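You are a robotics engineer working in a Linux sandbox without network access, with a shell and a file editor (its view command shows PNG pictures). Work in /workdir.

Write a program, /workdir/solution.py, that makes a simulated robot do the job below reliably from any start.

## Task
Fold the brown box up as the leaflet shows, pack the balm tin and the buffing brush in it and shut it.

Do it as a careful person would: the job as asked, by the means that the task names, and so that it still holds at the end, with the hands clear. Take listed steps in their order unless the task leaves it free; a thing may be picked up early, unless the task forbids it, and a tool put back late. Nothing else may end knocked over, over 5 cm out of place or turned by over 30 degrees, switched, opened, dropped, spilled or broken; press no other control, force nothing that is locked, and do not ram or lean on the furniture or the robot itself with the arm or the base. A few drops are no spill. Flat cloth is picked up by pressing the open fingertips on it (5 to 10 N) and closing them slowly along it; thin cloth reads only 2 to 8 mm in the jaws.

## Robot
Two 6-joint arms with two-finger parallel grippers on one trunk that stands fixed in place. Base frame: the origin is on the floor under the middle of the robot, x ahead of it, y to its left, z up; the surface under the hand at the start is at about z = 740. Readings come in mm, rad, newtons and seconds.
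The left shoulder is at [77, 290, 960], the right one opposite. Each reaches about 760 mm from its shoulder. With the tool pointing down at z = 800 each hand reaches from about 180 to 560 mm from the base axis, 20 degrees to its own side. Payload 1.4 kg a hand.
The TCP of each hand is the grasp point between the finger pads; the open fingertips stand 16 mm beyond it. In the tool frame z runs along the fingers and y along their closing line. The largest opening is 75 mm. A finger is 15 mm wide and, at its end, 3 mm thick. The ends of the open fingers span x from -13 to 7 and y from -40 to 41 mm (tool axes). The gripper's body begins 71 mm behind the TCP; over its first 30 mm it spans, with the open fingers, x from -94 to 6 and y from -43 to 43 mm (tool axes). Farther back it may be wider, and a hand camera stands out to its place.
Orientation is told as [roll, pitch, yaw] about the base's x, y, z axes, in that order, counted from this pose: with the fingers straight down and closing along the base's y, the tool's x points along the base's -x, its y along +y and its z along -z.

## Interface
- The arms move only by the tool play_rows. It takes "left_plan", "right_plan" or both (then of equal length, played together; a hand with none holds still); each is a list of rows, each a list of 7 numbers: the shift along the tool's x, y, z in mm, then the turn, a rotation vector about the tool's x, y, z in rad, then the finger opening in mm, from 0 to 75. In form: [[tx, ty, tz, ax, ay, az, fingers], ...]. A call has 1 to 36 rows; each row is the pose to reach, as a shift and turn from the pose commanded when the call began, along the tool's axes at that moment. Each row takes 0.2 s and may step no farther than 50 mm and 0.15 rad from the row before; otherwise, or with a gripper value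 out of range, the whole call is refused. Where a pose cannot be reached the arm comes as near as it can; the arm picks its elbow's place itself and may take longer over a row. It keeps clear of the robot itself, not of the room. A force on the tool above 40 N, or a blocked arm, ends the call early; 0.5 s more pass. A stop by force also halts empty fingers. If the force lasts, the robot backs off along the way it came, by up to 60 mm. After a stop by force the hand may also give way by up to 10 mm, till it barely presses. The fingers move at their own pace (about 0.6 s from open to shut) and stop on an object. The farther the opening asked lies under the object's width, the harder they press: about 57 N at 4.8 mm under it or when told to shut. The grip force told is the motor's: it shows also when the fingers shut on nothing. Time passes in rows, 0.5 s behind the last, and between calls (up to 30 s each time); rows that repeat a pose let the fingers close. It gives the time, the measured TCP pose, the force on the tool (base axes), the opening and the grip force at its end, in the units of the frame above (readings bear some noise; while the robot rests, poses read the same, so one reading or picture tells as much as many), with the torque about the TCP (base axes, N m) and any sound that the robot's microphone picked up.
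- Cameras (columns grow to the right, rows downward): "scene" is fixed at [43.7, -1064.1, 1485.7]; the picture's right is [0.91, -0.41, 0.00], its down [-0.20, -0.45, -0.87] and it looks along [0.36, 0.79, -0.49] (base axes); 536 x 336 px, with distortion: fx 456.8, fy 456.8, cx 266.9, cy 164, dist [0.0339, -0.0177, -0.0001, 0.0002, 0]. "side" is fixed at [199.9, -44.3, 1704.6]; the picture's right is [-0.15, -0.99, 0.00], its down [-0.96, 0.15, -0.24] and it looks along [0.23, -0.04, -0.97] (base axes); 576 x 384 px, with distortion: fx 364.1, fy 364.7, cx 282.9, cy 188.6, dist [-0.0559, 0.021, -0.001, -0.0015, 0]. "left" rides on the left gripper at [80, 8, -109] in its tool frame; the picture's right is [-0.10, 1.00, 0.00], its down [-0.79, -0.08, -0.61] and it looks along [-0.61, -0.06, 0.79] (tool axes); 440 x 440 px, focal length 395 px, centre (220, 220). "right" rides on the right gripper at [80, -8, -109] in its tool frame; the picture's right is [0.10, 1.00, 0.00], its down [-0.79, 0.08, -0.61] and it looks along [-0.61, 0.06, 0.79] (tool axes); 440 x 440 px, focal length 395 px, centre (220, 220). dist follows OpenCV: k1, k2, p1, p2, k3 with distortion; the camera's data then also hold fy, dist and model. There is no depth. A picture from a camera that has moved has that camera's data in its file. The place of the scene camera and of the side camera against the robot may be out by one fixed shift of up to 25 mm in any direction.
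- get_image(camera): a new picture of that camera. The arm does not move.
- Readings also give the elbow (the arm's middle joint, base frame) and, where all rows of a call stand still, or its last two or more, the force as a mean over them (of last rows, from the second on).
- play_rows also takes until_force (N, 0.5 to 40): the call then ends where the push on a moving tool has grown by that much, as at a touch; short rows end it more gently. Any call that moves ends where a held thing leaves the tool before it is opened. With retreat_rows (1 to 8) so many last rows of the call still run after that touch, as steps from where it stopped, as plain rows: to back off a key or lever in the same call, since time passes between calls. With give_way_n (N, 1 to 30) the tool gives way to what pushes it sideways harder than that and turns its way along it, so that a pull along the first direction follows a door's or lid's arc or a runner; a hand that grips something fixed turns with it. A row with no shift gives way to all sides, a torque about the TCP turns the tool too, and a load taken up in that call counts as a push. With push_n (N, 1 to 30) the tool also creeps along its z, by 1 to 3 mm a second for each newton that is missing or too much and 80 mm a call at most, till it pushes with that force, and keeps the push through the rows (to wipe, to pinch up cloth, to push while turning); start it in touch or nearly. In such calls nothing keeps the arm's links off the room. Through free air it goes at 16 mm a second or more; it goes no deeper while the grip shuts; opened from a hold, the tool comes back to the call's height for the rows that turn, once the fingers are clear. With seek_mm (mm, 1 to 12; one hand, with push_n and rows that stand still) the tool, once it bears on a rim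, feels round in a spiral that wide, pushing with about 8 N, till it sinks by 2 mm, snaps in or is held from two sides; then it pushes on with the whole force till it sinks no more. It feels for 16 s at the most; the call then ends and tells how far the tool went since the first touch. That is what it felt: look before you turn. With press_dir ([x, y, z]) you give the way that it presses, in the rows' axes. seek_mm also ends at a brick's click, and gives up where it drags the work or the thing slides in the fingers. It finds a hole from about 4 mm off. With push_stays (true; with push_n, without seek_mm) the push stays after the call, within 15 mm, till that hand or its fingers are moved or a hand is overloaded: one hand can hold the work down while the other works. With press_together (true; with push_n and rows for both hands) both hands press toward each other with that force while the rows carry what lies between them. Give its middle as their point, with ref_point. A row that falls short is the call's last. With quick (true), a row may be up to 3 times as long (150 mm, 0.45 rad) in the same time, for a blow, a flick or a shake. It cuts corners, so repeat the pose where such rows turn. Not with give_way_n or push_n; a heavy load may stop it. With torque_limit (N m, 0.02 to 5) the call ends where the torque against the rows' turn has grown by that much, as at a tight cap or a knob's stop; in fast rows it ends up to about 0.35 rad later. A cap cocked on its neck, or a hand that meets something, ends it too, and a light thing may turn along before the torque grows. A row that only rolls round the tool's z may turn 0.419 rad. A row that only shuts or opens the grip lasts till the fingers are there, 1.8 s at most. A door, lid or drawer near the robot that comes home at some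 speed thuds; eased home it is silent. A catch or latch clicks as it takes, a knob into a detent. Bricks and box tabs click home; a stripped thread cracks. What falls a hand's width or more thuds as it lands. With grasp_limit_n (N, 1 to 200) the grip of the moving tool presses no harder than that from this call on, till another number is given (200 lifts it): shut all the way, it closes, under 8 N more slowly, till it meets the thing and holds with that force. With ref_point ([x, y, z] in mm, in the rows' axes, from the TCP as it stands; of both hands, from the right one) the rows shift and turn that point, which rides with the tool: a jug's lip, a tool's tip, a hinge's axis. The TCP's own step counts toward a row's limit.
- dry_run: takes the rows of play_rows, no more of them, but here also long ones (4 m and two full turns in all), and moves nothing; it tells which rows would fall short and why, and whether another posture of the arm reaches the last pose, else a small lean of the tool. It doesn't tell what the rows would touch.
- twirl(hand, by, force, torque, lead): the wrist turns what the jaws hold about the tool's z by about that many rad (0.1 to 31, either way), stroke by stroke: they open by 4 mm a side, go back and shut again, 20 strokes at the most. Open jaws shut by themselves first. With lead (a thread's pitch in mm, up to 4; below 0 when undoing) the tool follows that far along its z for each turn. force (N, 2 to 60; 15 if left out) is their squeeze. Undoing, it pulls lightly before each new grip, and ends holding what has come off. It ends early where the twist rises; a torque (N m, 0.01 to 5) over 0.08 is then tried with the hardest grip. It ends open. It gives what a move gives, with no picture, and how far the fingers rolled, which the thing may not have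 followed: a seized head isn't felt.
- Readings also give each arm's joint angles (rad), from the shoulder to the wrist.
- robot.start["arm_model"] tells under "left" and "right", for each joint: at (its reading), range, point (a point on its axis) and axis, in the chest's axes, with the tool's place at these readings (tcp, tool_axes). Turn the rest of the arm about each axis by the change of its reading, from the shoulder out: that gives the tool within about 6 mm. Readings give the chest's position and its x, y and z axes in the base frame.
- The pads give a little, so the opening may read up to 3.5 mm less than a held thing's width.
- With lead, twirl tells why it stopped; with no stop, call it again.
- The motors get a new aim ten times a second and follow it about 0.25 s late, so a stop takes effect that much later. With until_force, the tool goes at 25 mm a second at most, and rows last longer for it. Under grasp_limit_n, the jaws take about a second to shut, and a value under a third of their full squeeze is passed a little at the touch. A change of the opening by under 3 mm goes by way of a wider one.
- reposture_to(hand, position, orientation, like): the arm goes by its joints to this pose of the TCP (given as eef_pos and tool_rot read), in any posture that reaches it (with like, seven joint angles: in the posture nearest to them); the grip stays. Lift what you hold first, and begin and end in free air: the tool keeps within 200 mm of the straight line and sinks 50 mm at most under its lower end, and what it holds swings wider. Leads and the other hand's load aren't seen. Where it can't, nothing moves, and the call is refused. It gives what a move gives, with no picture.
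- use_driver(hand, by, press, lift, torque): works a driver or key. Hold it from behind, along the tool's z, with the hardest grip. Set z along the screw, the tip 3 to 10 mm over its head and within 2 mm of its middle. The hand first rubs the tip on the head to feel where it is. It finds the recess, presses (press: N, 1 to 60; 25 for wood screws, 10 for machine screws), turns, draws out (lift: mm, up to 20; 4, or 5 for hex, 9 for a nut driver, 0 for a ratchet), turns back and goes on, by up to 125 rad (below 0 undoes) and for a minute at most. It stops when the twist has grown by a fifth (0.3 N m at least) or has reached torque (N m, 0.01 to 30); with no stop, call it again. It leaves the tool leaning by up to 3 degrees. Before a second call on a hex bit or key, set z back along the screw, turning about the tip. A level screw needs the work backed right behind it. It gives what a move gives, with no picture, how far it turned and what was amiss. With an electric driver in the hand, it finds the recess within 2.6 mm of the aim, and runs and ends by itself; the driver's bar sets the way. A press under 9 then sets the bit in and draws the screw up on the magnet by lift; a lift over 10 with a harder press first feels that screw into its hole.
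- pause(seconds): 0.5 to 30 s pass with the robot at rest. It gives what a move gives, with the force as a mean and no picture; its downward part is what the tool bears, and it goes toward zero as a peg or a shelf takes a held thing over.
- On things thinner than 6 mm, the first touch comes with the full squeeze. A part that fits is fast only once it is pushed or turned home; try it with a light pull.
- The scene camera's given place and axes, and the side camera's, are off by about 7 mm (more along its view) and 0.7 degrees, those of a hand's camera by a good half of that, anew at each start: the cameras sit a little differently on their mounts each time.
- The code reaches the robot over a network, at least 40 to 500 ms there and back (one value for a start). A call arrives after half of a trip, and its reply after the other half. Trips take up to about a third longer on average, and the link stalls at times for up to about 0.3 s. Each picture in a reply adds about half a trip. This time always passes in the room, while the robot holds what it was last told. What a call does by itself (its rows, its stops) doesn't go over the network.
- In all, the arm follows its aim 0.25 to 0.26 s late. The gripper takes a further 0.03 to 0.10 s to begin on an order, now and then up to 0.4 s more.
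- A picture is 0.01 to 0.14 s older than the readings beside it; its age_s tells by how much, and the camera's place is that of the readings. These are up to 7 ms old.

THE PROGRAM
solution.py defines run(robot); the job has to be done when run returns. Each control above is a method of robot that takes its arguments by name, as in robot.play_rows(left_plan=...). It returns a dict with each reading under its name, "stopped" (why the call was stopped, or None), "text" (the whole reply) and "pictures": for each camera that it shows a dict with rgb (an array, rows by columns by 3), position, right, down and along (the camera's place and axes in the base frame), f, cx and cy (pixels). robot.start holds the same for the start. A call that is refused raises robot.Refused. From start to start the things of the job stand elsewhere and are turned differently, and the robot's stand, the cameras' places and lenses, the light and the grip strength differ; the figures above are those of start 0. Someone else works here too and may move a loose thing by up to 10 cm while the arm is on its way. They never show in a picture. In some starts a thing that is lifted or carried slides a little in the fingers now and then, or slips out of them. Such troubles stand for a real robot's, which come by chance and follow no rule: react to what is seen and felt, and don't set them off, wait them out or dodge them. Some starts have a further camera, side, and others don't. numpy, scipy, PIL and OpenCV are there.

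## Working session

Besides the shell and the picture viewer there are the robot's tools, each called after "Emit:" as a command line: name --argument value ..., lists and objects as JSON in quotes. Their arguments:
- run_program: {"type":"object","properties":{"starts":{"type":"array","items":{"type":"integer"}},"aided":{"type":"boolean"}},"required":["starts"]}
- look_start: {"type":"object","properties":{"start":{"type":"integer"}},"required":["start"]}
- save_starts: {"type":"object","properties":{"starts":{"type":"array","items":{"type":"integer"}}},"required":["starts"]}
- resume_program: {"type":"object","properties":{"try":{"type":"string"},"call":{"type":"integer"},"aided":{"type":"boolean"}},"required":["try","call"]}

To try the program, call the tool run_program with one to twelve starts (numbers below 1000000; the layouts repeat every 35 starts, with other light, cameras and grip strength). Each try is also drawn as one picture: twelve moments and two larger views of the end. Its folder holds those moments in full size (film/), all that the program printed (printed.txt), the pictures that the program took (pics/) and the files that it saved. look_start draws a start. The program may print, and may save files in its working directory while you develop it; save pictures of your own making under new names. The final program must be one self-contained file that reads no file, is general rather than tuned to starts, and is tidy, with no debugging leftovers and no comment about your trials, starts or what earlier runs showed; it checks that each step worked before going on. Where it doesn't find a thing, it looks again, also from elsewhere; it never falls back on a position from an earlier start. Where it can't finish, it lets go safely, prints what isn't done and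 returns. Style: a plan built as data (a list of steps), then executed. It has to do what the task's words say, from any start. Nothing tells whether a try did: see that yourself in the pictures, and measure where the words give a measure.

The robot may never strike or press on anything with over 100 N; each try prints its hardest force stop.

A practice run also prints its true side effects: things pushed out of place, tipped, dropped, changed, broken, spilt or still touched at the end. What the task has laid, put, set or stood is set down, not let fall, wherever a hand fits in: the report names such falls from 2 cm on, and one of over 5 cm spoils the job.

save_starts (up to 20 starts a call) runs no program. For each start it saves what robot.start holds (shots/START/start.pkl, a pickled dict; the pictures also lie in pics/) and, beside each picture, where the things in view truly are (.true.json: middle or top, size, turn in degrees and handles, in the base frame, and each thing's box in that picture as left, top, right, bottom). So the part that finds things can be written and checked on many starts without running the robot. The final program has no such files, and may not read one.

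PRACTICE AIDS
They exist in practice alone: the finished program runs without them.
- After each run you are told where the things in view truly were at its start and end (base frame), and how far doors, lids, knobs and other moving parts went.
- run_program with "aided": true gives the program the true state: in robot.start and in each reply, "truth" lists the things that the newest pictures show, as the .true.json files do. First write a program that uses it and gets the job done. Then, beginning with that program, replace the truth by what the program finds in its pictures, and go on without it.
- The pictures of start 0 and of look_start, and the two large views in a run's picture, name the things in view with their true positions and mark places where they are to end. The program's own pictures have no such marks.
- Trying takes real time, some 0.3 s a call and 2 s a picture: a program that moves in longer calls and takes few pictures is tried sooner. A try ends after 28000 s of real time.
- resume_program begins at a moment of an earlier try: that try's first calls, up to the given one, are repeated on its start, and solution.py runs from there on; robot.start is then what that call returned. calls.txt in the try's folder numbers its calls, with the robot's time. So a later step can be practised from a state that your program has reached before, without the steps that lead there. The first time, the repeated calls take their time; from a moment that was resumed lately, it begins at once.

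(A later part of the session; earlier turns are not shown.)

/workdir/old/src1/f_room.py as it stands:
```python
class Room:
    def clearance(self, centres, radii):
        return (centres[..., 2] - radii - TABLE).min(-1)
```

```bash
cd /workdir; cat src/f_room.py src/g_plan.py src/i_job.py
```

```text
# ---------------------------------------------------------------- the room

CELL = 10.
CELLS = grid(np.arange(0, 1100, CELL), np.arange(-1000, 900, CELL))
LOW_THINGS, TALL_THINGS = 45., 330.


def distance_map(mask):
    """Distance in mm from the marked cells; below zero within them."""
    if not mask.any():
        return np.full(mask.shape, 1000.)
    return np.where(mask, .5 - ndimage.distance_transform_edt(mask), ndimage.distance_transform_edt(~mask) - .5) * CELL


def look_up(table, points):
    index = np.moveaxis((points[..., :2] - CELLS[0, 0]) / CELL, -1, 0)
    return ndimage.map_coordinates(table, index, order=1, mode='nearest')


class Room:
    """Where the table's top is, and what stands on it."""

    def __init__(self, top, low, tall):
        self.top, self.low, self.tall = top, low, tall
        self.from_top, self.from_low, self.from_tall = map(distance_map, (top, low, tall))

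    def with_items(self, items):
        low = self.low.copy()
        for item in items:
            own = item.to_own(np.dstack([CELLS, 0 * CELLS[..., 0]]))
            low |= inside(item.outline(), own, CELL / 2)
        return Room(self.top, low, self.tall)

    def on_top(self, points):
        """How far within the table's edges."""
        return -look_up(self.from_top, points)

    def clearance(self, centres, radii):
        height = centres[..., 2] - TABLE
        rooms = [np.hypot(np.maximum(look_up(distances, centres), 0), np.maximum(height - top, 0))
                 for distances, top in ((self.from_low, LOW_THINGS), (self.from_tall, TALL_THINGS))]
        return (np.minimum(*rooms) - radii).min(-1)

    def fit(self, box, places):
        """By how many mm the box at these places keeps on the table and off other things."""
        cloud = box.cloud()
        cloud = cloud[np.argsort(-cloud[:, 2])]
        cloud = cloud[np.unique(np.round(cloud[:, :2] / 24), axis=0, return_index=True)[1]]
        fit = self.on_top(on_places(places, grid([-65, 65], [-45, 45, 95], [0.]))).min((1, 2, 3))
        near = fit > -40
        points = on_places(places[near], cloud)
        front = np.where(cloud[:, 2] > 15, SLAB_FRONT + 12, 115.)
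        fit[near] = np.minimum.reduce([fit[near], look_up(self.from_low, points).min(-1) - 24,
                                       look_up(self.from_tall, points).min(-1) - 34, (points[..., 0] - front).min(-1)])
        return fit


# ---------------------------------------------------------------- choosing hands, postures and the box's place

ENOUGH = .2     # of scores: 0 is at some limit, 1 is well clear of all
HOVER = 50.     # from this height a hand comes down to hold the card


def other_hand(hand):
    return 'left' if hand == 'right' else 'right'


class Move:
    """One way for a hand to do its part: key waypoints, the points that need table under them, and details."""

    def __init__(self, how, keys, cost=0., feet=((0, 0),), limit=1.):
        self.how, self.keys, self.cost, self.limit = how, keys, cost, limit
        self.feet = np.array([vec(*foot[:2], 0) for foot in feet])


def clear_moves(hand, moves, cloud, margin=2.):
    """The moves whose hand keeps off the table and off the points, the fingers' ends aside."""
    tree = cKDTree(np.vstack([cloud[cloud[:, 2] > 2 * CARD], -999 * UP]))
    kept = []
    for move in moves:
        centres, radii = (np.array(part) for part in zip(*(key.balls(hand) for key in move.keys)))
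        if ((centres[..., 2] - radii)[:, :-2].min() > margin
                and (tree.query(centres, distance_upper_bound=60)[0] - radii).min() > margin):
            kept.append(move)
    return kept


class Moves:
    """A hand's moves for one purpose, rated together for many places of the thing they belong to."""

    def __init__(self, hand, moves):
        self.hand, self.moves = hand, moves
        self.tips = np.array([[key.tip for key in move.keys] for move in moves])
        self.axes = np.array([[key.axes for key in move.keys] for move in moves])
        self.feet = np.array([move.feet for move in moves])
        self.costs, self.limits = np.array([(move.cost, move.limit) for move in moves]).T
        self.gap = max(key.gap for key in moves[0].keys)

    def balls(self):
        balls = tool_balls(self.hand, self.gap)
        return self.tips[:, :, None] + (balls[:, :3] - TIP) @ np.swapaxes(self.axes, -1, -2), balls[:, 3]

    def rate(self, room, places):
        """Scores [place, move] and postures [place, move, key, 6]."""
        q = solve_tip(self.hand, on_places(places, self.tips), about(2, places[:, 2, None, None]) @ self.axes)
        scores = np.minimum.reduce([(joint_room(q).min(-1) - .01) / .24,
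                                    room.on_top(on_places(places, self.feet)).min(-1) / 25,
                                    np.broadcast_to(self.limits, q.shape[:2])])
        reached = scores > 0
        if reached.any():
            centres, radii, points = arm_balls(self.hand, q[reached], self.gap)
            wrist = (centres[..., :ARM_BALLS, 2] - radii[:ARM_BALLS]).min(-1) - TABLE - 20
            clearance = np.minimum.reduce([body_room(centres, radii, points) + 6, wrist,
                                           room.clearance(centres, radii) - 2])
            scores[reached] = np.minimum(scores[reached], clearance.min(-1) / 25)
        return scores, q


class Choice:
    def __init__(self, score, value, hand=None, move=None, aids=()):
        self.score, self.value, self.hand, self.move, self.aids = score, value, hand, move, aids


class Team:
    """The moves of the working hand and, for each duty of the other, its moves and the keys during which it lasts."""

    def __init__(self, hand, moves, duties=()):
        self.usable = bool(moves) and all(aids for aids, _ in duties)
        if not self.usable:
            return
        self.work = Moves(hand, moves)
        self.duties = []
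        centres, radii = self.work.balls()
        for aids, during in duties:
            aid = Moves(other_hand(hand), aids)
            aid_centres, aid_radii = aid.balls()
            apart = [np.minimum(mutual_room(aid_centres[:, 0], aid_radii, own.reshape(-1, 3), np.tile(radii, len(own))),
                                mutual_room(aid_centres[:, -1, None], aid_radii, own[[0, -1]], radii).min(1))
                     for own in centres[:, during]]
            self.duties.append((aid, during, self.apart_score(np.array(apart))))

    @staticmethod
    def apart_score(clearance):
        return np.minimum((clearance - 4) / 24, 1)

    def choices(self, room, places, tries):
        """The best choice for each place."""
        scores, q = self.work.rate(room, places)
        best = [Choice(-1., -1.)] * len(places)
        hopeful = np.flatnonzero(scores.max(1) > 0)
        if not len(hopeful):
            return best
        rated = [aid.rate(room, places[hopeful]) for aid, _, _ in self.duties]
        for row, place in enumerate(hopeful):
            pairs = [np.minimum(apart, aid_scores[row]) for (_, _, apart), (aid_scores, _) in zip(self.duties, rated)]
            values = np.minimum.reduce([scores[place]] + [pair.max(1) for pair in pairs]) - self.work.costs
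            for move in np.argsort(-values)[:tries]:
                if values[move] <= max(best[place].value, -.3):
                    break
                score, cost, aids = scores[place, move], self.work.costs[move], []
                for (aid, during, _), pair, (_, aid_q) in zip(self.duties, pairs, rated):
                    few = np.argsort(aid.costs - pair[move])[:3 * tries]
                    own = arm_balls(self.work.hand, q[place, move, during], self.work.gap)
                    others = arm_balls(aid.hand, aid_q[row, few][:, [0, -1], None], aid.gap)
                    apart = np.nan_to_num(mutual_room(*own[:2], *others[:2]), nan=-99)
                    apart = np.minimum(apart[:, 0].min(1), apart[:, 1, [0, -1]].min(1))
                    both = np.minimum(pair[move, few], self.apart_score(apart))
                    pick = np.argmax(both - aid.costs[few])
                    score, cost = min(score, both[pick]), cost + aid.costs[few[pick]]
                    aids.append(aid.moves[few[pick]])
                if score > 0 and score - cost > best[place].value:
                    best[place] = Choice(score, score - cost, self.work.hand, self.work.moves[move], aids)
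        return best


def best_choices(teams, room, places, tries=2):
    options = [[Choice(-1., -1.)] * len(places)] + [team.choices(room, places, tries) for team in teams if team.usable]
    return [max(choices, key=lambda choice: choice.value) for choices in zip(*options)]


class Routes:
    """The cheapest ways to slide the box, grip by grip, from where it is to all places of a lattice."""

    STRIDE, TURNS, REGRIP = 25., 36, 500.

    def __init__(self, room, box, handles):
        self.room, self.box = room, box
        x, y, yaw = box.place
        xs, ys = x + self.STRIDE * np.arange(-20, 21), y + self.STRIDE * np.arange(-36, 37)
        xs, ys = xs[(xs > min(200, x - 1)) & (xs < max(700, x + 1))], ys[abs(ys) < max(500, abs(y) + 1)]
        lattice = grid(xs, ys, yaw + 2 * np.pi * np.arange(self.TURNS) / self.TURNS)
        places = lattice.reshape(-1, 3)
        fit = np.concatenate([room.fit(box, part) for part in np.array_split(places, 20)])
        start = np.argmin(norm(places - box.place))
        self.least_fit = min(fit[start] - 3, 0)
        free = fit >= self.least_fit
        self.places, self.fit = places[free], fit[free]
        index = np.where(free, np.cumsum(free) - 1, -1)
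        self.start, count = index[start], len(self.places)
        index = index.reshape(lattice.shape[:3])
        pairs = [(index[1:], index[:-1]), (index[:, 1:], index[:, :-1]), (index, np.roll(index, 1, 2))]
        a, b = (np.concatenate([pair[k].ravel() for pair in pairs]) for k in (0, 1))
        a, b = a[(a >= 0) & (b >= 0)], b[(a >= 0) & (b >= 0)]
        length = self.STRIDE * (1 + np.maximum(15 - self.fit[b], 0) / 8)
        self.layers, edges = [None], [(a[:0], a[:0], length[:0])]
        for hand, move, can_take in handles:
            scores = Moves(hand, [move]).rate(room, self.places)[0][:, 0]
            layer = count * len(self.layers)
            self.layers.append((hand, move))
            both = (scores[a] > ENOUGH) & (scores[b] > ENOUGH)
            edges.append((layer + a[both], layer + b[both], (length * (2 - scores[b]))[both]))
            spots = np.flatnonzero(scores > .5)
            spots = np.r_[spots[spots != self.start], [self.start] * bool(can_take)].astype(int)
            edges.append((spots, layer + spots, np.full(len(spots), self.REGRIP * (.5 + move.cost))))
        tails, heads, weights = (np.concatenate(part) for part in zip(*edges))
        graph = csr_matrix((weights, (tails, heads)), (count * len(self.layers),) * 2)
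        costs, self.previous = dijkstra(graph, False, self.start, return_predecessors=True)
        self.costs = costs[:count]

    def first_leg(self, goal):
        """The hand, the move and the places of the first grip on the way to the goal."""
        nodes = [goal]
        while nodes[0] != self.start:
            nodes.insert(0, self.previous[nodes[0]])
        layers, spots = np.divmod(nodes[1:], len(self.places))
        hand, move = self.layers[layers[0]]
        places = self.places[spots[:np.argmax(layers == 0)]]
        places[:, 2] = self.box.place[2] + np.unwrap(places[:, 2] - self.box.place[2])
        return hand, move, self.straightened(Moves(hand, [move]), places)

    def straightened(self, moves, places):
        for last in range(len(places) - 1, 0, -1):
            line = np.linspace(places[0], places[last], 2 * last + 1)
            if last == 1 or (self.room.fit(self.box, line).min() >= min(self.room.fit(self.box, places).min(), 10)
                             and moves.rate(self.room, line)[0].min() > 2 * ENOUGH):
                return np.vstack([line[:-1], self.straightened(moves, places[last:])])
        return places


# ---------------------------------------------------------------- the robot at work

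HOLD_FORCE = 24.


class Job:
    def __init__(self, robot):
        self.link = Link(robot)
        self.arms = {name: Arm(self.link, name) for name in SIDE}
        self.items = {'brush': Item('brush', (104, 36, 29)), 'tin': Item('tin', (53, 53, 25))}
        self.bench = self.box = None
        self.parked, self.busy = set(), set()
        self.dice = np.random.default_rng(0)

    def other(self, arm):
        return self.arms[other_hand(arm.name)]

    def room(self, without=None):
        return self.bench.with_items([item for item in self.items.values()
                                      if item.place is not None and not item.packed and item is not without])

    def cloud(self, box=None, without=()):
        """Points on the card and on what is packed, in the box's axes."""
        return np.vstack([(box or self.box).cloud(without)] + [
            self.box.to_own(item.to_world(item.cloud())) + CARD * UP for item in self.items.values() if item.packed])

    # ------------------------------------------------------------ through free air

    def free_path(self, arm, goal, gap, other_q, load=None):
        """Postures that lead a hand to the goal over whatever lies between. A load is given as points in tool axes."""
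        start, room, other = arm.q, self.room(), self.other(arm)
        gap = round(max(gap, arm.gap))
        card = cKDTree(self.box.to_world(self.cloud()) if self.box else [0 * UP])
        rival = arm_balls(other.name, other_q, round(other.gap))[:2]

        def clearances(q):
            centres, radii, points = arm_balls(arm.name, q, gap)
            body, tips = body_room(centres, radii, points), centres[:, -1]
            if load is not None:
                tcp, axes = chain(arm.name, q)[:2]
                centres = np.concatenate([centres, tcp[:, None] + load @ np.swapaxes(axes, 1, 2)], 1)
                radii = np.r_[radii, np.full(len(load), 3.)]
            things = np.minimum(np.minimum(card.query(centres)[0] - 2, centres[..., 2] - TABLE) - radii,
                                room.clearance(centres, radii)[:, None]).min(1)
            return np.c_[things, body, mutual_room(centres, radii, *rival)], tips

        ends, end_tips = clearances(np.array([start, goal]))
        lifts = sorted(itertools.product((0, 30, 60, 100, 150, 210), (0, 50, 100, -50, -100)),
                       key=lambda lift: lift[0] + 1.5 * abs(lift[1]))
        for up, out in lifts if ends[1, 2] > 0 else ():
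            high = [raised(start, up, out), raised(goal, up, out)]
            for vias in (high[:1], high[1:], high) if up or out else ([],):
                postures = [start, *vias, goal]
                if vias and joint_room(np.array(vias)).min() < 0:
                    continue
                found, tips = clearances(np.vstack([np.linspace(a, b, int(np.abs(b - a).max() / .05) + 2)
                                                    for a, b in zip(postures, postures[1:])]))
                away = norm(tips[:, None] - end_tips)[..., None]
                if (found >= np.minimum((ends - 3 + away * vec(.2, 0, .06)).min(1), vec(22, 0, 14))).all():
                    return postures
        return None

    def travel(self, arm, way, load=None, **options):
        other = self.other(arm)
        postures = self.free_path(arm, arm.posture(way), way.gap, other.q, load)
        if postures:
            self.parked.discard(arm.name)
            arm.swing(postures, way.gap, **options)
            arm.settle()
        elif other.name in self.busy | self.parked:
            raise Trouble(f'there is no free way for the {arm.name} hand')
        else:
            self.park(other, keep=arm)
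            self.travel(arm, way, load, **options)

    def bring_both(self, arm, way, other_way):
        """Takes both hands to waypoints at the box, in an order that leaves the second a free way."""
        turns = [(arm, way.on(self.box)), (self.other(arm), other_way.on(self.box))]
        self.park(turns[1][0])
        if not self.free_path(turns[1][0], turns[1][0].posture(turns[1][1]), other_way.gap, arm.posture(turns[0][1])):
            self.park(arm)
            turns.reverse()
        for hand, goal in turns:
            self.travel(hand, goal)
            self.busy.add(hand.name)

    def park(self, arm, keep=None):
        if arm.name not in self.parked:
            busy = set(self.busy)
            self.busy |= {keep.name} if keep else set()
            try:
                self.travel(arm, Way(vec(265, 470 * SIDE[arm.name], 950), HAND_DOWN, 75.))
            finally:
                self.busy = busy
            self.parked.add(arm.name)

    def free_hands(self):
        """Lets go of everything and lifts both hands clear."""
        for arm in self.arms.values():
            try:
                if arm.now().tip[2] < TABLE + 120:
                    arm.grip(min(75., arm.gap + 25), grasp_limit_n=200)
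                    arm.rise(70)
            except Trouble as trouble:
                print(f'While letting go, {trouble}.')
        self.busy.clear()

    # ------------------------------------------------------------ at the box

    def follow(self, arm, ways, step=30., **options):
        arm.follow([way.on(self.box) for way in ways], step, **options)

    def approach(self, arm, way):
        """Goes to a waypoint just before the box, and sees from there that the box is where it was."""
        self.travel(arm, way.on(self.box))
        self.glance(arm)

    def approach_holding(self, arm, way, holding):
        """As approach, while the other hand holds the card down."""
        self.bring_both(arm, way, holding.moved(HOVER * UP))
        self.other(arm).land(holding.on(self.box), HOLD_FORCE)
        self.glance(arm)

    def close_in(self, arm, grip):
        """From before a panel's edge, grips it."""
        _, near, astride = grip.open_ways(self.box)
        self.follow(arm, [near], step=8)
        arm.settle()
        self.follow(arm, [astride], step=6)
        arm.grip(0, 4)
        if abs(arm.gap - grip.thickness) > 2.1:
            raise Trouble(f'the fingers missed the {grip.name}')
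        drawn = self.box.axes @ (astride.tip - grip.way(self.box, grip.lowest(self.box)).tip)
        self.set_box(self.box.at(self.box.place + drawn * vec(1, 1, 0)))

    def bend(self, arm, grip, angle):
        now = grip.lowest(self.box)
        self.follow(arm, [grip.way(self.box, a) for a in np.linspace(now, angle, int(abs(angle - now) / 6) + 2)])
        self.box = self.box.bent(creases(grip.name, angle))

    def let_go(self, arm, grip):
        arm.grip(30)
        self.follow(arm, [grip.way(self.box, gap=30., off=40)], step=12)
        arm.settle()

    def set_box(self, box):
        """The box has moved, and what is packed with it."""
        for item in self.items.values():
            if item.packed:
                spot = box.to_world(self.box.to_own(item.origin))
                item.place = vec(*spot[:2], item.place[2] + box.place[2] - self.box.place[2])
        self.box = box

    # ------------------------------------------------------------ bringing the box within reach

    def handles(self, room):
        """The grips by which the box can be slid, each with the way to take it where the box is, if there is one."""
        for name, hand in itertools.product(('right side', 'left side'), SIDE):
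            if self.box.bend(name) < LIFTED:
                continue
            upright = self.box if self.box.bend(name) > 70 else self.box.bent({name: 90})
            cloud = self.cloud(without=[name])
            for pitch in (0, 22, -22, 42, -42):
                grips = edge_grips(self.box, name, [pitch], [0])
                for alike in grips[:len(grips) // 2], grips[len(grips) // 2:]:
                    keys = alike[0].open_ways(upright)[::2]
                    takes = [move.how for move in clear_moves(
                        hand, [Move(grip, grip.open_ways(self.box) + keys) for grip in alike], cloud)
                        if Moves(hand, [move]).rate(room, self.box.place[None])[0].max() > ENOUGH]
                    for move in clear_moves(hand, [Move((takes + alike)[0], keys, abs(pitch) * .005)], cloud):
                        yield hand, move, bool(takes)

    def destination(self, routes, room, chains):
        """Of the places that the box can be slid to, a near one that suits a next step, and those after it."""
        spots = np.flatnonzero(np.isfinite(routes.costs) & (routes.fit > min(8, routes.fit.max() - 10)))
        spots = self.dice.permutation(spots[spots != routes.start])[:2400]
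        spots = spots[np.argsort(routes.costs[spots])]
        steps = [step for chain in chains for step in chain]
        teams = {step: step.teams(self) for step in steps}
        merits = np.full(len(spots), -np.inf)
        for first in (chain[0] for chain in chains):
            for part in np.array_split(np.arange(len(spots)), len(spots) // 150 + 1):
                choices = best_choices(teams[first], room, routes.places[spots[part]])
                merits[part] = [choice.value if choice.score > 1.5 * ENOUGH else -np.inf for choice in choices]
                if (merits > .75).sum() > 60:
                    break
            if np.isfinite(merits).any():
                break
        else:
            raise Trouble(f'there is no place on the table from which to {steps[0].title}')
        merits -= routes.costs[spots] / 4000
        few = np.argsort(-merits)[:80]
        for step in steps:
            if step is not first:
                merits[few] += [.4 * max(choice.value, 0)
                                for choice in best_choices(teams[step], room, routes.places[spots[few]])]
        return spots[few[np.argmax(merits[few])]]

    def slide(self, chains):
        """Slides the box, with one grip, towards a place that suits the steps."""
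        room = self.room()
        routes = Routes(room, self.box, self.handles(room))
        hand, move, places = routes.first_leg(self.destination(routes, room, chains))
        arm, grip = self.arms[hand], move.how
        self.park(self.other(arm))
        self.approach(arm, grip.open_ways(self.box)[0])
        self.close_in(arm, grip)
        if self.box.bend(grip.name) <= 70:
            self.bend(arm, grip, 90)
        way = grip.way(self.box).moved(1.5 * UP)
        places[0] = self.box.place
        arm.follow([way.on(self.box.at(place)) for place in places], step=16, carrying=True)
        self.set_box(self.box.at(places[-1]))
        self.let_go(arm, grip)

    # ------------------------------------------------------------ working through the plan

    def complete(self, chains):
        """Does the chains of steps, each in its own order, and looks after every step."""
        tries = collections.Counter()
        while True:
            pending = [steps for steps in ([step for step in chain if not step.done(self)] for chain in chains)
                       if steps]
            if not pending:
                return
            options = [(best_choices(chain[0].teams(self), self.room(), self.box.place[None], 8)[0], chain[0])
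                       for chain in pending]
            choice, step = max(options, key=lambda option: option[0].value)
            here = choice.score > ENOUGH and (choice.value > step.picky or tries['slide'] > 1)
            tries[step if here else 'slide'] += 1
            if tries[step] > 5 or tries['slide'] > 8:
                raise Trouble(f'it did not manage to {step.title}')
            try:
                if here:
                    tries['slide'] = 0
                    arm = self.arms[choice.hand]
                    self.park(self.other(arm))
                    step.run(self, arm, choice.move.how, *(aid.how for aid in choice.aids))
                    self.busy.clear()
                else:
                    self.slide(pending)
            except Trouble as trouble:
                print(f'While about to {step.title}: {trouble}.')
                self.free_hands()
            self.look(step.watched if here else ())
```

```bash
cd /workdir; cat src/j_steps.py; cat dev/x.py dev/sim.py
```

```text
# ---------------------------------------------------------------- the steps

LIFTED = 14.        # degrees: from here on a finger fits under a panel
SETTING_TIME = 8.   # seconds that a crease needs to take its set
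BASE_SPOTS = ((0, 0), (50, 35), (-50, 35), (50, -30), (-50, -30), (0, 45))
LID_SPOTS = ((0, 180), (55, 220), (-55, 220))


def holding_moves(job, hand, spots, boxes):
    """Moves that hold the card down on one of the spots, clear of the box in all these shapes."""
    moves = [Move(way, [way, way.moved(HOVER * UP)], tilt * .003, [way.tip])
             for way, tilt in pressing_ways(spots, CARD)]
    return clear_moves(hand, moves, np.vstack([job.cloud(box) for box in boxes]), 4.)


class Step:
    """A step tells whether it is done, lists the ways in which the hands can do it, and runs one of them."""

    title, watched = '', ()
    picky = .1      # a choice must be worth this much, or the box is moved first

    def teams(self, job):
        return [Team(hand, *self.moves(job, hand)) for hand in SIDE]


class Lift(Step):
    picky = -1.

    def __init__(self, name):
        self.name, self.title, self.watched = name, f'lift the {name} off the table', (name,)

    def done(self, job):
        return job.box.bend(self.name) >= LIFTED

    def moves(self, job, hand):
        moves = []
        for pitch, flip, along in itertools.product(PITCHES, FLIPS, (0, 20, -20)):
            pinch = Pinch(self.name, pitch, flip, along)
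            start, end = pinch.start(0), pinch.rolled(25, pinch.top)
            keys = [start.moved(35 * UP), start, end.moved(gap=60), end.moved(40 * UP, 75)]
            moves.append(Move(pinch, keys, abs(pitch) * .008 + abs(along) * .002,
                              [start.tip + side * 38 * pinch.out for side in (-1, 1)]))
        return clear_moves(hand, moves, job.cloud(without=[self.name]), 0.),

    def run(self, job, arm, pinch):
        begun_at = max(job.box.bend(self.name), 0.)
        start = pinch.start(begun_at)
        job.approach(arm, start.moved(35 * UP))
        arm.land(start.on(job.box), HOLD_FORCE)
        arm.grip(0, 2, grasp_limit_n=13, **arm.downward(HOLD_FORCE))
        c, s = cos_sin(begun_at)
        anchor = arm.gap - pinch.length * c - 1.5 * s
        slack = start.tip - pinch.way(anchor, arm.gap, -2.6, 0).tip
        job.follow(arm, [pinch.rolled(anchor, angle, begun_at).moved(slack, force=-10 * UP - 2 * pinch.out)
                         for angle in np.arange(begun_at + 2.5, pinch.top + 1, 2.5)], **arm.downward(HOLD_FORCE))
        job.link.wait(3)
        arm.settle()
        clear = arm.now().moved(10 * UP + 4 * job.box.axes @ pinch.out, 75.)
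        arm.follow([clear] * 2, grasp_limit_n=200)
        arm.rise(35)
        job.box = job.box.bent(creases(self.name, 22))


class Fold(Step):
    """Bends a panel well past upright, so that it springs back to about upright."""

    def __init__(self, name, top, least):
        self.name, self.top, self.least = name, top, least
        self.title, self.watched = f'fold the {name}', (name,)

    def done(self, job):
        return job.box.bend(self.name) >= self.least

    def keys(self, box, grip):
        return (grip.open_ways(box)[::2] + [grip.way(box, a) for a in np.linspace(grip.lowest(box), self.top, 4)[1:]]
                + [grip.way(box, rest_after(self.top), 30., 40)])

    def moves(self, job, hand):
        panel = PANELS[self.name]
        moves = [Move(grip, self.keys(job.box, grip), grip.cost, [panel.hinge, panel.hinge - 80 * panel.outward])
                 for grip in edge_grips(job.box, self.name, PITCHES, (0, 18, -18))]
        return clear_moves(hand, moves, job.cloud(without=[self.name])),

    def run(self, job, arm, grip, holding=None):
        if holding:
            job.approach_holding(arm, grip.open_ways(job.box)[0], holding)
        else:
            job.approach(arm, grip.open_ways(job.box)[0])
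        job.close_in(arm, grip)
        job.bend(arm, grip, self.top)
        job.link.wait(SETTING_TIME)
        job.bend(arm, grip, rest_after(self.top))
        job.let_go(arm, grip)
        if holding:
            job.other(arm).rise(HOVER)


class FoldEar(Fold):
    def moves(self, job, hand):
        moves = []
        for pitch, flip in itertools.product((0, 14, -14), FLIPS):
            grip = EarGrip(self.name, pitch, flip)
            moves.append(Move(grip, self.keys(job.box, grip), abs(pitch) * .015))
        spots = BASE_SPOTS + LID_SPOTS + ((0, 95), (45, -100), (-45, -100))
        return moves, [(holding_moves(job, other_hand(hand), spots, [job.box]), slice(None))]


class RollOver(Step):
    title, watched = 'roll the front wall over', ('front wall', 'wall top', 'inner wall')
    ROLLED = {'front wall': 89, 'wall top': 78, 'inner wall': 101}

    def done(self, job):
        return job.box.bend('front wall') > 78 and job.box.bend('inner wall') > 155

    def moves(self, job, hand):
        shapes = [job.box, job.box.bent({'front wall': 88, 'wall top': 60, 'inner wall': 40})]
        moves = []
        for pitch, flip, along in itertools.product(PITCHES[:5], FLIPS, (0, 15, -15)):
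            ways = roll_over_ways(job.box, pitch, flip, along)
            keys = [ways[0].moved(35 * UP), *ways[:-7:3], ways[-3], ways[-1].moved(55 * UP)]
            moves.append(Move(ways, keys, abs(pitch) * .008 + abs(along) * .005, [ways[0].tip, (0, -70)]))
        return moves, [(holding_moves(job, other_hand(hand), BASE_SPOTS, shapes), slice(None))]

    def run(self, job, arm, ways, holding):
        job.approach_holding(arm, ways[0].moved(35 * UP), holding)
        job.follow(arm, [ways[0].moved(6 * UP)], step=10)
        arm.settle()
        job.follow(arm, [way for way in ways for _ in range(2)], step=6)
        job.box = job.box.bent(self.ROLLED)
        arm.grip(7.6, 4)
        arm.grip(7.6, 12, **arm.downward(28))
        arm.grip(13)
        arm.grip(30)
        arm.rise(80)
        job.other(arm).rise(HOVER)


class ClickTabs(Step):
    title, watched = 'press the tabs home', RollOver.watched

    def done(self, job):
        return job.link.clicks >= 2

    def moves(self, job, hand):
        moves = []
        for tilt, flip, along in itertools.product((0, 12, -12, 25, -25), FLIPS, (0, 8, -8)):
            way = on_front_wall(tilt, flip, along)
            moves.append(Move(way, [way.moved(35 * UP), way], abs(tilt) * .012 + abs(along) * .01,
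                              [(-60, -70), (60, -70)]))
        return moves,

    def run(self, job, arm, way):
        job.approach(arm, way.moved(35 * UP))
        arm.land(way.on(job.box), 20)
        if not self.done(job):
            arm.grip(way.gap, 8, **arm.downward(30))
        arm.rise(50)


class RaiseLid(Step):
    """Creases the back wall by lifting the lid at a wing; a finger then fits under the lid."""

    title, watched = 'raise the lid and the back wall', ('back wall', 'lid')
    TOP = 70.

    def done(self, job):
        return job.box.bend('back wall') >= 22

    def shapes(self, box):
        return [box.bent({'back wall': angle, 'lid': box.bend('lid')})
                for angle in np.linspace(box.bend('back wall'), self.TOP, 13)]

    def moves(self, job, hand):
        shapes, moves = self.shapes(job.box), []
        for name, pitch, flip in itertools.product(('right wing', 'left wing'), PITCHES, FLIPS):
            grip = Grip(name, pitch, flip)
            if clear_moves(hand, [Move(grip, grip.open_ways(job.box))], job.cloud(without=[name])):
                keys = grip.open_ways(job.box)[::2] + [grip.way(box) for box in shapes[4::4]]
                moves.append(Move(grip, keys + [grip.way(shapes[7], gap=30., off=40)], 0., [(80, 200), (-80, 200)]))
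        return moves, [(holding_moves(job, other_hand(hand), BASE_SPOTS, shapes[::6]), slice(None))]

    def run(self, job, arm, grip, holding):
        job.approach_holding(arm, grip.open_ways(job.box)[0], holding)
        job.close_in(arm, grip)
        shapes = self.shapes(job.box)
        job.follow(arm, [grip.way(box) for box in shapes], step=12)
        job.link.wait(SETTING_TIME)
        rest = [box for box in shapes if box.bend('back wall') >= rest_after(self.TOP) - 4]
        job.follow(arm, [grip.way(box) for box in rest[::-1]], step=12)
        job.box = rest[0]
        job.let_go(arm, grip)
        job.other(arm).rise(HOVER)


class Pack(Step):
    CARRY_HEIGHT = 62.

    def __init__(self, name):
        self.name, self.title = name, f'pack the {name}'

    def done(self, job):
        return job.items[self.name].packed

    @staticmethod
    def grasps(item):
        """Ways to hold the item, in its own axes."""
        for tilt, flip in itertools.product((0, 15, -15, 30, -30, 42, -42, 54, -54), FLIPS):
            axes = across_box(tilt, flip)
            if not item.round or flip == 1:
                yield Way(vec(0, 0, 19) + 10 * axes[:, 2], axes, 75.), tilt

    @staticmethod
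    def picks(job, hand, item, grasp):
        """The score and the turn of the best way to pick the item up. A block turns into line as the fingers shut."""
        turns = np.arange(0, 360, 15) if item.round else vec(0, 12, -12, 24, -24, 34, -34)
        places = item.place + np.outer(np.radians(turns), UP)
        scores = Moves(hand, [Move(None, [grasp.moved(Pack.CARRY_HEIGHT * UP), grasp])]).rate(
            job.room(without=item), places)[0][:, 0]
        card = job.box.to_world(job.cloud())
        centres, radii = grasp.balls(hand)
        scores = np.minimum(scores, (cKDTree(card).query(on_places(places, centres))[0] - radii).min(1) / 12)
        best = np.argmax(scores - (0 if item.round else .008 * abs(turns)))
        return scores[best], np.radians(turns[best])

    @staticmethod
    def spots(job, item):
        """Places for the item in the box, with the room that it has there."""
        if item.round:
            places = grid([-36, 36], [-20, -6, 8], np.radians(np.arange(0, 360, 30))).reshape(-1, 3)
        else:
            places = np.array([(x, y, np.radians(yaw + half)) for half in (0, 180) for x, y, yaw in (
                (44, 4, 90), (-44, 4, 90), (38, 4, 75), (-38, 4, 75), (38, 4, 105), (-38, 4, 105), (0, 37, 0))])
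        cloud = job.cloud()
        others = cKDTree(cloud[cloud[:, 2] > 3 * CARD, :2])
        rooms = others.query(on_places(places, np.vstack([item.outline(), item.outline() / 2]))[..., :2])[0].min(1)
        return [(place, room) for place, room in zip(places, rooms) if room > 7]

    def moves(self, job, hand):
        item, moves = job.items[self.name], []
        spots = self.spots(job, item)
        for grasp, tilt in self.grasps(item):
            score = self.picks(job, hand, item, grasp)[0]
            for place, room in spots if score > 0 else ():
                down = grasp.on(item.at(place)).moved((CARD - TABLE) * UP, item.size[1] + 12)
                moves.append(Move((grasp, place, down), [down.moved(self.CARRY_HEIGHT * UP), down],
                                  abs(tilt) * .005 + max(15 - room, 0) * .02, limit=score))
        return clear_moves(hand, moves, job.cloud(), 3.),

    def run(self, job, arm, how):
        item, (grasp, place, down) = job.items[self.name], how
        item.place = item.place + UP * self.picks(job, arm.name, item, grasp)[1]
        job.travel(arm, grasp.moved(self.CARRY_HEIGHT * UP).on(item))
        job.glance_at(arm, item)
        arm.follow([grasp.moved(32 * UP).on(item)], step=15)
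        arm.settle()
        arm.follow([grasp.on(item)], step=8)
        arm.grip(0)
        if abs(arm.gap - item.size[1]) > 6:
            raise Trouble(f'the fingers missed the {item.name}')
        load = (item.cloud() - grasp.tip) @ grasp.axes + TIP
        arm.follow([grasp.moved(self.CARRY_HEIGHT * UP, 0.).on(item)], step=15, carrying=True)
        item.place = None
        job.travel(arm, down.moved(self.CARRY_HEIGHT * UP, 0.).on(job.box), load, carrying=True)
        job.follow(arm, [down.moved(48 * UP, 0.)], step=8, carrying=True)
        arm.settle()
        job.follow(arm, [down.moved(8 * UP, 0.), down.moved(-UP, 0., -3 * UP)], step=6, carrying=True)
        arm.grip(down.gap)
        arm.rise(self.CARRY_HEIGHT)
        item.place = vec(*job.box.to_world(place * vec(1, 1, 0))[:2], job.box.place[2] + place[2])
        item.packed = True


class Shut(Step):
    title, watched = 'shut the lid', ('back wall', 'lid')
    SHUT = {'back wall': 90, 'lid': 90, 'flap': 90}

    def done(self, job):
        return job.box.bend('back wall') + job.box.bend('lid') > 174

    def moves(self, job, hand):
        moves = []
        for pitch, flip, along, tilt in itertools.product(PITCHES[:5], FLIPS, (0, 25, -25), (32, 42)):
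            axes = across_box(pitch, flip, -tilt)
            ways = lid_raising_ways(job.box, axes, along)
            keys = [ways[0].moved(50 * UP), ways[1], ways[3], ways[6], lid_holding_way(axes, along, 70)]
            moves.append(Move(ways, keys, abs(pitch) * .008 + abs(along) * .004 + (tilt - 32) * .01,
                              [(80, 180), (-80, 180)]))
        tucks = []
        for tilt, (pitch, gap) in itertools.product((30, 40), ((0, 75.), (14, 0.), (-14, 0.), (28, 0.), (-28, 0.))):
            way = on_front_wall(tilt, 1, 0, pitch, gap)
            keys = [way, way.back(HOVER), tucking_way(pitch, gap, -105), tucking_way(pitch, gap, -50)]
            tucks.append(Move((way, pitch), keys, bool(pitch) * .1 + abs(pitch) * .005))
        return clear_moves(hand, moves, job.cloud(without=['back wall'])), [(tucks, slice(None))]

    def run(self, job, arm, ways, tuck):
        helper, (holding, pitch) = job.other(arm), tuck
        lid = functools.partial(lid_holding_way, ways[0].axes, ways[0].tip[0])
        sweep = functools.partial(tucking_way, pitch, holding.gap)
        job.bring_both(arm, ways[0].moved(50 * UP), holding.back(HOVER))
        job.glance(helper)
        helper.land(holding.on(job.box), 14)
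        job.follow(arm, ways[:1], step=12)
        arm.settle()
        job.follow(arm, ways[1:], step=8)
        job.follow(arm, [lid(42, 22), lid(50, 15), lid(60, 12), lid(63, 8)], step=5)
        arm.get_to(lid(64).on(job.box), 4)
        helper.settle()
        job.follow(helper, [holding.moved(15 * UP), holding.moved(vec(0, -40, 26)), sweep(-105).moved(20 * UP)], 10)
        helper.settle()
        job.follow(helper, [sweep(-88).moved(5 * UP)] * 2, step=8)
        helper.settle()
        job.glance(helper)
        helper.get_to(sweep(-57).on(job.box), 5, 2)
        for angle, edge in ((72, -58), (78, -61), (85, -66)):
            arm.get_to(lid(angle).on(job.box), 3)
            helper.get_to(sweep(edge).on(job.box), 5)
        job.follow(helper, [sweep(-76), sweep(-76).moved(30 * UP), sweep(-45).moved(30 * UP)], step=10)
        helper.settle()
        helper.get_to(sweep(-45).moved(-7 * UP).on(job.box), 5, 2)
        job.link.wait(SETTING_TIME)
        arm.rise(70)
        helper.rise(70)
        job.box = job.box.bent(self.SHUT)


# The leaflet's order. Each stage holds chains of steps; the chains of one stage may be done in any order.
PLAN = [
    ('the sides are folded up', [[Lift(name), Fold(name, 150, 80)] for name in ('right side', 'left side')]),
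    ('the ears are folded in',
     [[FoldEar(f'{side} front ear', 148, 72)] for side in ('right', 'left')]
     + [[FoldEar(f'{side} back ear', 160, 84)] for side in ('right', 'left')]),
    ('the front wall is rolled over', [[Lift('inner wall'), RollOver(), ClickTabs()]]),
    ('the lid\'s wings are folded up', [[Lift(name), Fold(name, 150, 82)] for name in ('right wing', 'left wing')]),
    ('the lid\'s flap is folded up', [[Lift('flap'), Fold('flap', 115, 58), RaiseLid()]]),
    ('the tin and the brush are packed', [[Pack('tin'), Pack('brush')]]),
    ('the lid is shut', [[Shut()]])]


import pickle, builtins, traceback, time
np.set_printoptions(precision=2,suppress=True,linewidth=200)
_LOG=[]
def print(*a): _LOG.append(' '.join(str(x) for x in a))
TN={n:'brown box '+{'flap':'lid flap','right wing':'right lid wing','left wing':'left lid wing'}.get(n,n) for n in PANELS if n!='base' and 'tab' not in n}
ORDER=['right side','left side','right front ear','left front ear','right back ear','left back ear','front wall','wall top','inner wall','back wall','lid','right wing','left wing','flap']
NL=('back wall','lid','right wing','left wing','flap','right back ear','left back ear')
NF=('front wall','inner wall','right side','left side','right front ear','left front ear')
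ITEMS={'tin':'balm tin','brush':'buffing brush'}
def manual_room(xe,yl,xl):
    x,y=CELLS[...,0],CELLS[...,1]; top=(x>xe)&(y<yl)&(x<xe+600)
    return Room(top,top&(y<yl-790),(x>xl)&(y<yl))
def known(*a): return Box((0,0,0),dict(zip(ORDER,a)))
def show(box): return f'{box.place[:2].round(0)} {round(np.degrees(wrap(box.place[2])))} '+' '.join(str(round(box.angles[n]))+(' |' if i in(1,5,8,10) else '') for i,n in enumerate(ORDER))
class X(Job):
    def __init__(s,robot):
        super().__init__(robot)
        for h in SIDE: s.arms[h].cal=CAL[h]
        s.bench=manual_room(304,176,730); s.cams=('side','scene','left','right'); s.t0=time.process_time()
    def truth(s): return {t['name']:t for t in s.link.reply.get('truth',[])}
    def true_box(s,full=True):
        T=s.truth()
        if full:
            for c in s.cams:
                T.update({t['name']:t for t in s.link.robot.get_image(camera=c)['truth']})
                if all(n in T for n in list(TN.values())+['brown box']): break
        b=T.get('brown box'); old=s.box or Box((0,0,0)); new=old.bent({n:T[k]['now'] for n,k in TN.items() if k in T})
        return (new.at((*b['centre'][:2],np.radians(b['yaw']))) if b else new),T
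    def look(s,watched=()):
        s.box,T=s.true_box(); print(f'  look t{s.link.reply["time"]:.0f} c{time.process_time()-s.t0:.0f}',show(s.box),'tl',T.get('brown box',{}).get('tilt'),'ck',s.link.clicks)
        for n,k in ITEMS.items():
            if k in T:
                it=s.items[n]; it.place=vec(*T[k]['centre'][:2],np.radians(T[k]['yaw'])); o=s.box.to_own(it.origin); it.packed=bool(abs(o[0])<80 and abs(o[1])<60)
                if it.packed: print('   in',n,o[:2].round(0),T[k]['centre'][2],T[k]['tilt'])
    def glance(s,arm):
        b,T=s.true_box(False); s.set_box(s.box.at(b.place+UP*(s.box.place[2]+wrap(b.place[2]-s.box.place[2])-b.place[2])))
    def glance_at(s,arm,item): pass
    def note(s,l,arm=None,*names):
        b,T=s.true_box(False); o=f'{l} t{s.link.reply["time"]:.0f}'
        if arm: o+=f' tip {b.to_own(arm.now().tip).round(0)} F {(arm.force@b.axes).round(0)} g {arm.gap}'
        if 'brown box' in T: o+=f' box {s.box.to_own(b.origin)[:2].round(0)} {np.degrees(wrap(b.place[2]-s.box.place[2])):.0f} tl {T["brown box"]["tilt"]}'
        print(o,[round(T[TN[k]]['now']) if TN[k] in T else None for n in names for k in creases(n,0)],s.link.clicks)
def _traced(cls):
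    old=cls.run
    def run(self,job,arm,*a):
        print(self.title,arm.name,'score',np.round([_C[0].score,_C[0].value],2) if _C else '','call',job.link.calls); return old(self,job,arm,*a)
    cls.run=run
_C=[]
for _c in (Lift,Fold,RollOver,ClickTabs,RaiseLid,Pack,Shut): _traced(_c)
_bc=best_choices
def best_choices(teams,room,places,tries=2):
    r=_bc(teams,room,places,tries)
    if tries==8: _C[:]=[r[0]] if not _C or _C[0].value<r[0].value or getattr(_C[0],'t',0)!=len(_LOG) else _C; _C[0].t=len(_LOG)
    return r
_fl=Routes.first_leg
def _first_leg(s,goal):
    h,m,p=_fl(s,goal); print('slide',h,m.how.name,'to',p[-1,:2].round(0),round(np.degrees(wrap(p[-1,2]))),'goal',s.places[goal,:2].round(0),round(np.degrees(wrap(s.places[goal,2]))),'cost',round(s.costs[goal]),'of',len(s.places)); return h,m,p
Routes.first_leg=_first_leg
class Counting:
    def __init__(s,robot): s.robot=robot; s.start=robot.start; s.Refused=robot.Refused; s.n=0
    def __getattr__(s,k):
        def f(**a): r=getattr(s.robot,k)(**a); s.n+=1; return r
        return f
Link.calls=property(lambda s:s.robot.n)
def run(robot):
    j=X(Counting(robot)); j.store=[]
    try: main(j,j.arms['left'],j.arms['right'])
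    except Exception as e: print(repr(e),[(f.name,f.lineno) for f in traceback.extract_tb(e.__traceback__)],[l for l in j.link.reply['text'].split('\n') if 'short' in l]); builtins.print('ERR')
    open('log.txt','w').write('\n'.join(_LOG)); pickle.dump(j.store,open('store.pkl','wb'))
"""kinematic dry run of the plan: perfect arms, the box does what the steps expect"""
import sys,pickle
exec(open('/workdir/solution.py').read())
import builtins
LAY=pickle.load(open('/workdir/dev/layouts.pkl','rb'))
class Fake:
    class Refused(Exception): pass
    def __init__(s,n):
        s.start=pickle.load(open(f'/workdir/shots/{n}/start.pkl','rb')); s.r=dict(s.start); s.r['stopped']=None; s.r['text']=''; s.n=0; s.job=None
    def pause(s,seconds): s.n+=1; s.r['time']+=seconds; return s.r
    def play_rows(s,**k):
        s.n+=1
        for h in SIDE:
            if h+'_plan' in k:
                P=np.array(k[h+'_plan']); p=np.array(s.r[h+'_eef_pos']); R=Rotation.from_euler('xyz',s.r[h+'_tool_rot']).as_matrix()@HAND_DOWN
                pp=p+P[:,:3]@R.T; RR=R@turn(P[:,3:6]); q=solve(h,pp,RR)
                if joint_room(q).min()<-.02: print('   ROW OUT OF RANGE',h,joint_room(q).min().round(2))
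                s.r[h+'_eef_pos']=pp[-1]; s.r[h+'_tool_rot']=Rotation.from_matrix(RR[-1]@HAND_DOWN.T).as_euler('xyz'); g=P[-1,6]; old=s.r[h+'_finger_gap']
                s.r[h+'_finger_gap']=g if g>0 else 67 if k.get('grasp_limit_n')==13 else s.packing or 2.; s.r['time']+=.2*len(P)+.6
        return s.r
class S(X):
    def look(s,watched=()):
        s.link.robot.packing=False
        if 'inner wall' in watched and len(watched)==3: s.link.clicks+=1
        print(f'  look t{s.link.reply["time"]:.0f} c{time.process_time()-s.t0:.0f}',show(s.box))
    def glance(s,arm): pass
    def glance_at(s,arm,item): s.link.robot.packing=item.size[1]
    def note(s,*a): pass
    def free_hands(s): raise SystemError([l for l in _LOG if l.startswith('While')][-1])
def sim(n,stages=range(9),angles=None):
    f=Fake(n); f.packing=False; j=S(f); xe,yl,c,yaw,tin,br,by=LAY[n]
    for h in SIDE: j.arms[h].cal=CAL_MEAN*0
    j.bench=manual_room(xe,yl,xe+400); j.box=Box((*c[:2],np.radians(yaw)),angles); j.items['tin'].place=vec(*tin[:2],0); j.items['brush'].place=vec(*br[:2],np.radians(by))
    _LOG.clear(); ok='ok'
    try:
        for k,(title,chains) in enumerate(PLAN):
            if k in stages: j.complete(chains)
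    except (Trouble,SystemError) as e: ok=str(e); pickle.dump((j.box.place,j.box.angles,{k:(i.place,i.packed) for k,i in j.items.items()}),open(f'/tmp/fail{n}.pkl','wb'))
    return j,ok
def load(n):
    j,_=sim(n,()); p,a,it=pickle.load(open(f'/tmp/fail{n}.pkl','rb')); j.box=Box(p,a)
    for k,(pl,pk) in it.items(): j.items[k].place,j.items[k].packed=pl,pk
    return j
def plot(j,extra=None):
    im=np.zeros((400,500,3),np.uint8); P=lambda p:(int(250-p[1]*.4),int(390-p[0]*.4)); r=j.room()
    for m,c in((r.top,(60,90,40)),(r.low,(0,0,160)),(r.tall,(200,200,200))):
        for p in CELLS[m]: cv2.circle(im,P(p),2,c,-1)
    for p in j.box.to_world(j.box.cloud()): cv2.circle(im,P(p),1,(90,170,220),-1)
    for h in SIDE: cv2.circle(im,P(shoulder(h)),12,(255,255,255),1); cv2.circle(im,P(shoulder(h)),192,(90,90,90),1)
    for p in extra if extra is not None else (): cv2.circle(im,P(p),1,(255,255,0),-1)
    return im
if __name__=='__main__':
    for n in map(int,[a for a in sys.argv[1:] if a!='-v']):
        j,ok=sim(n)
        if '-v' in sys.argv: builtins.print('\n'.join(_LOG))
        builtins.print(n,ok,'slides',sum(l.startswith('slide') for l in _LOG),show(j.box),'calls',j.link.robot.n,'cpu',round(time.process_time()-j.t0),flush=True)
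```

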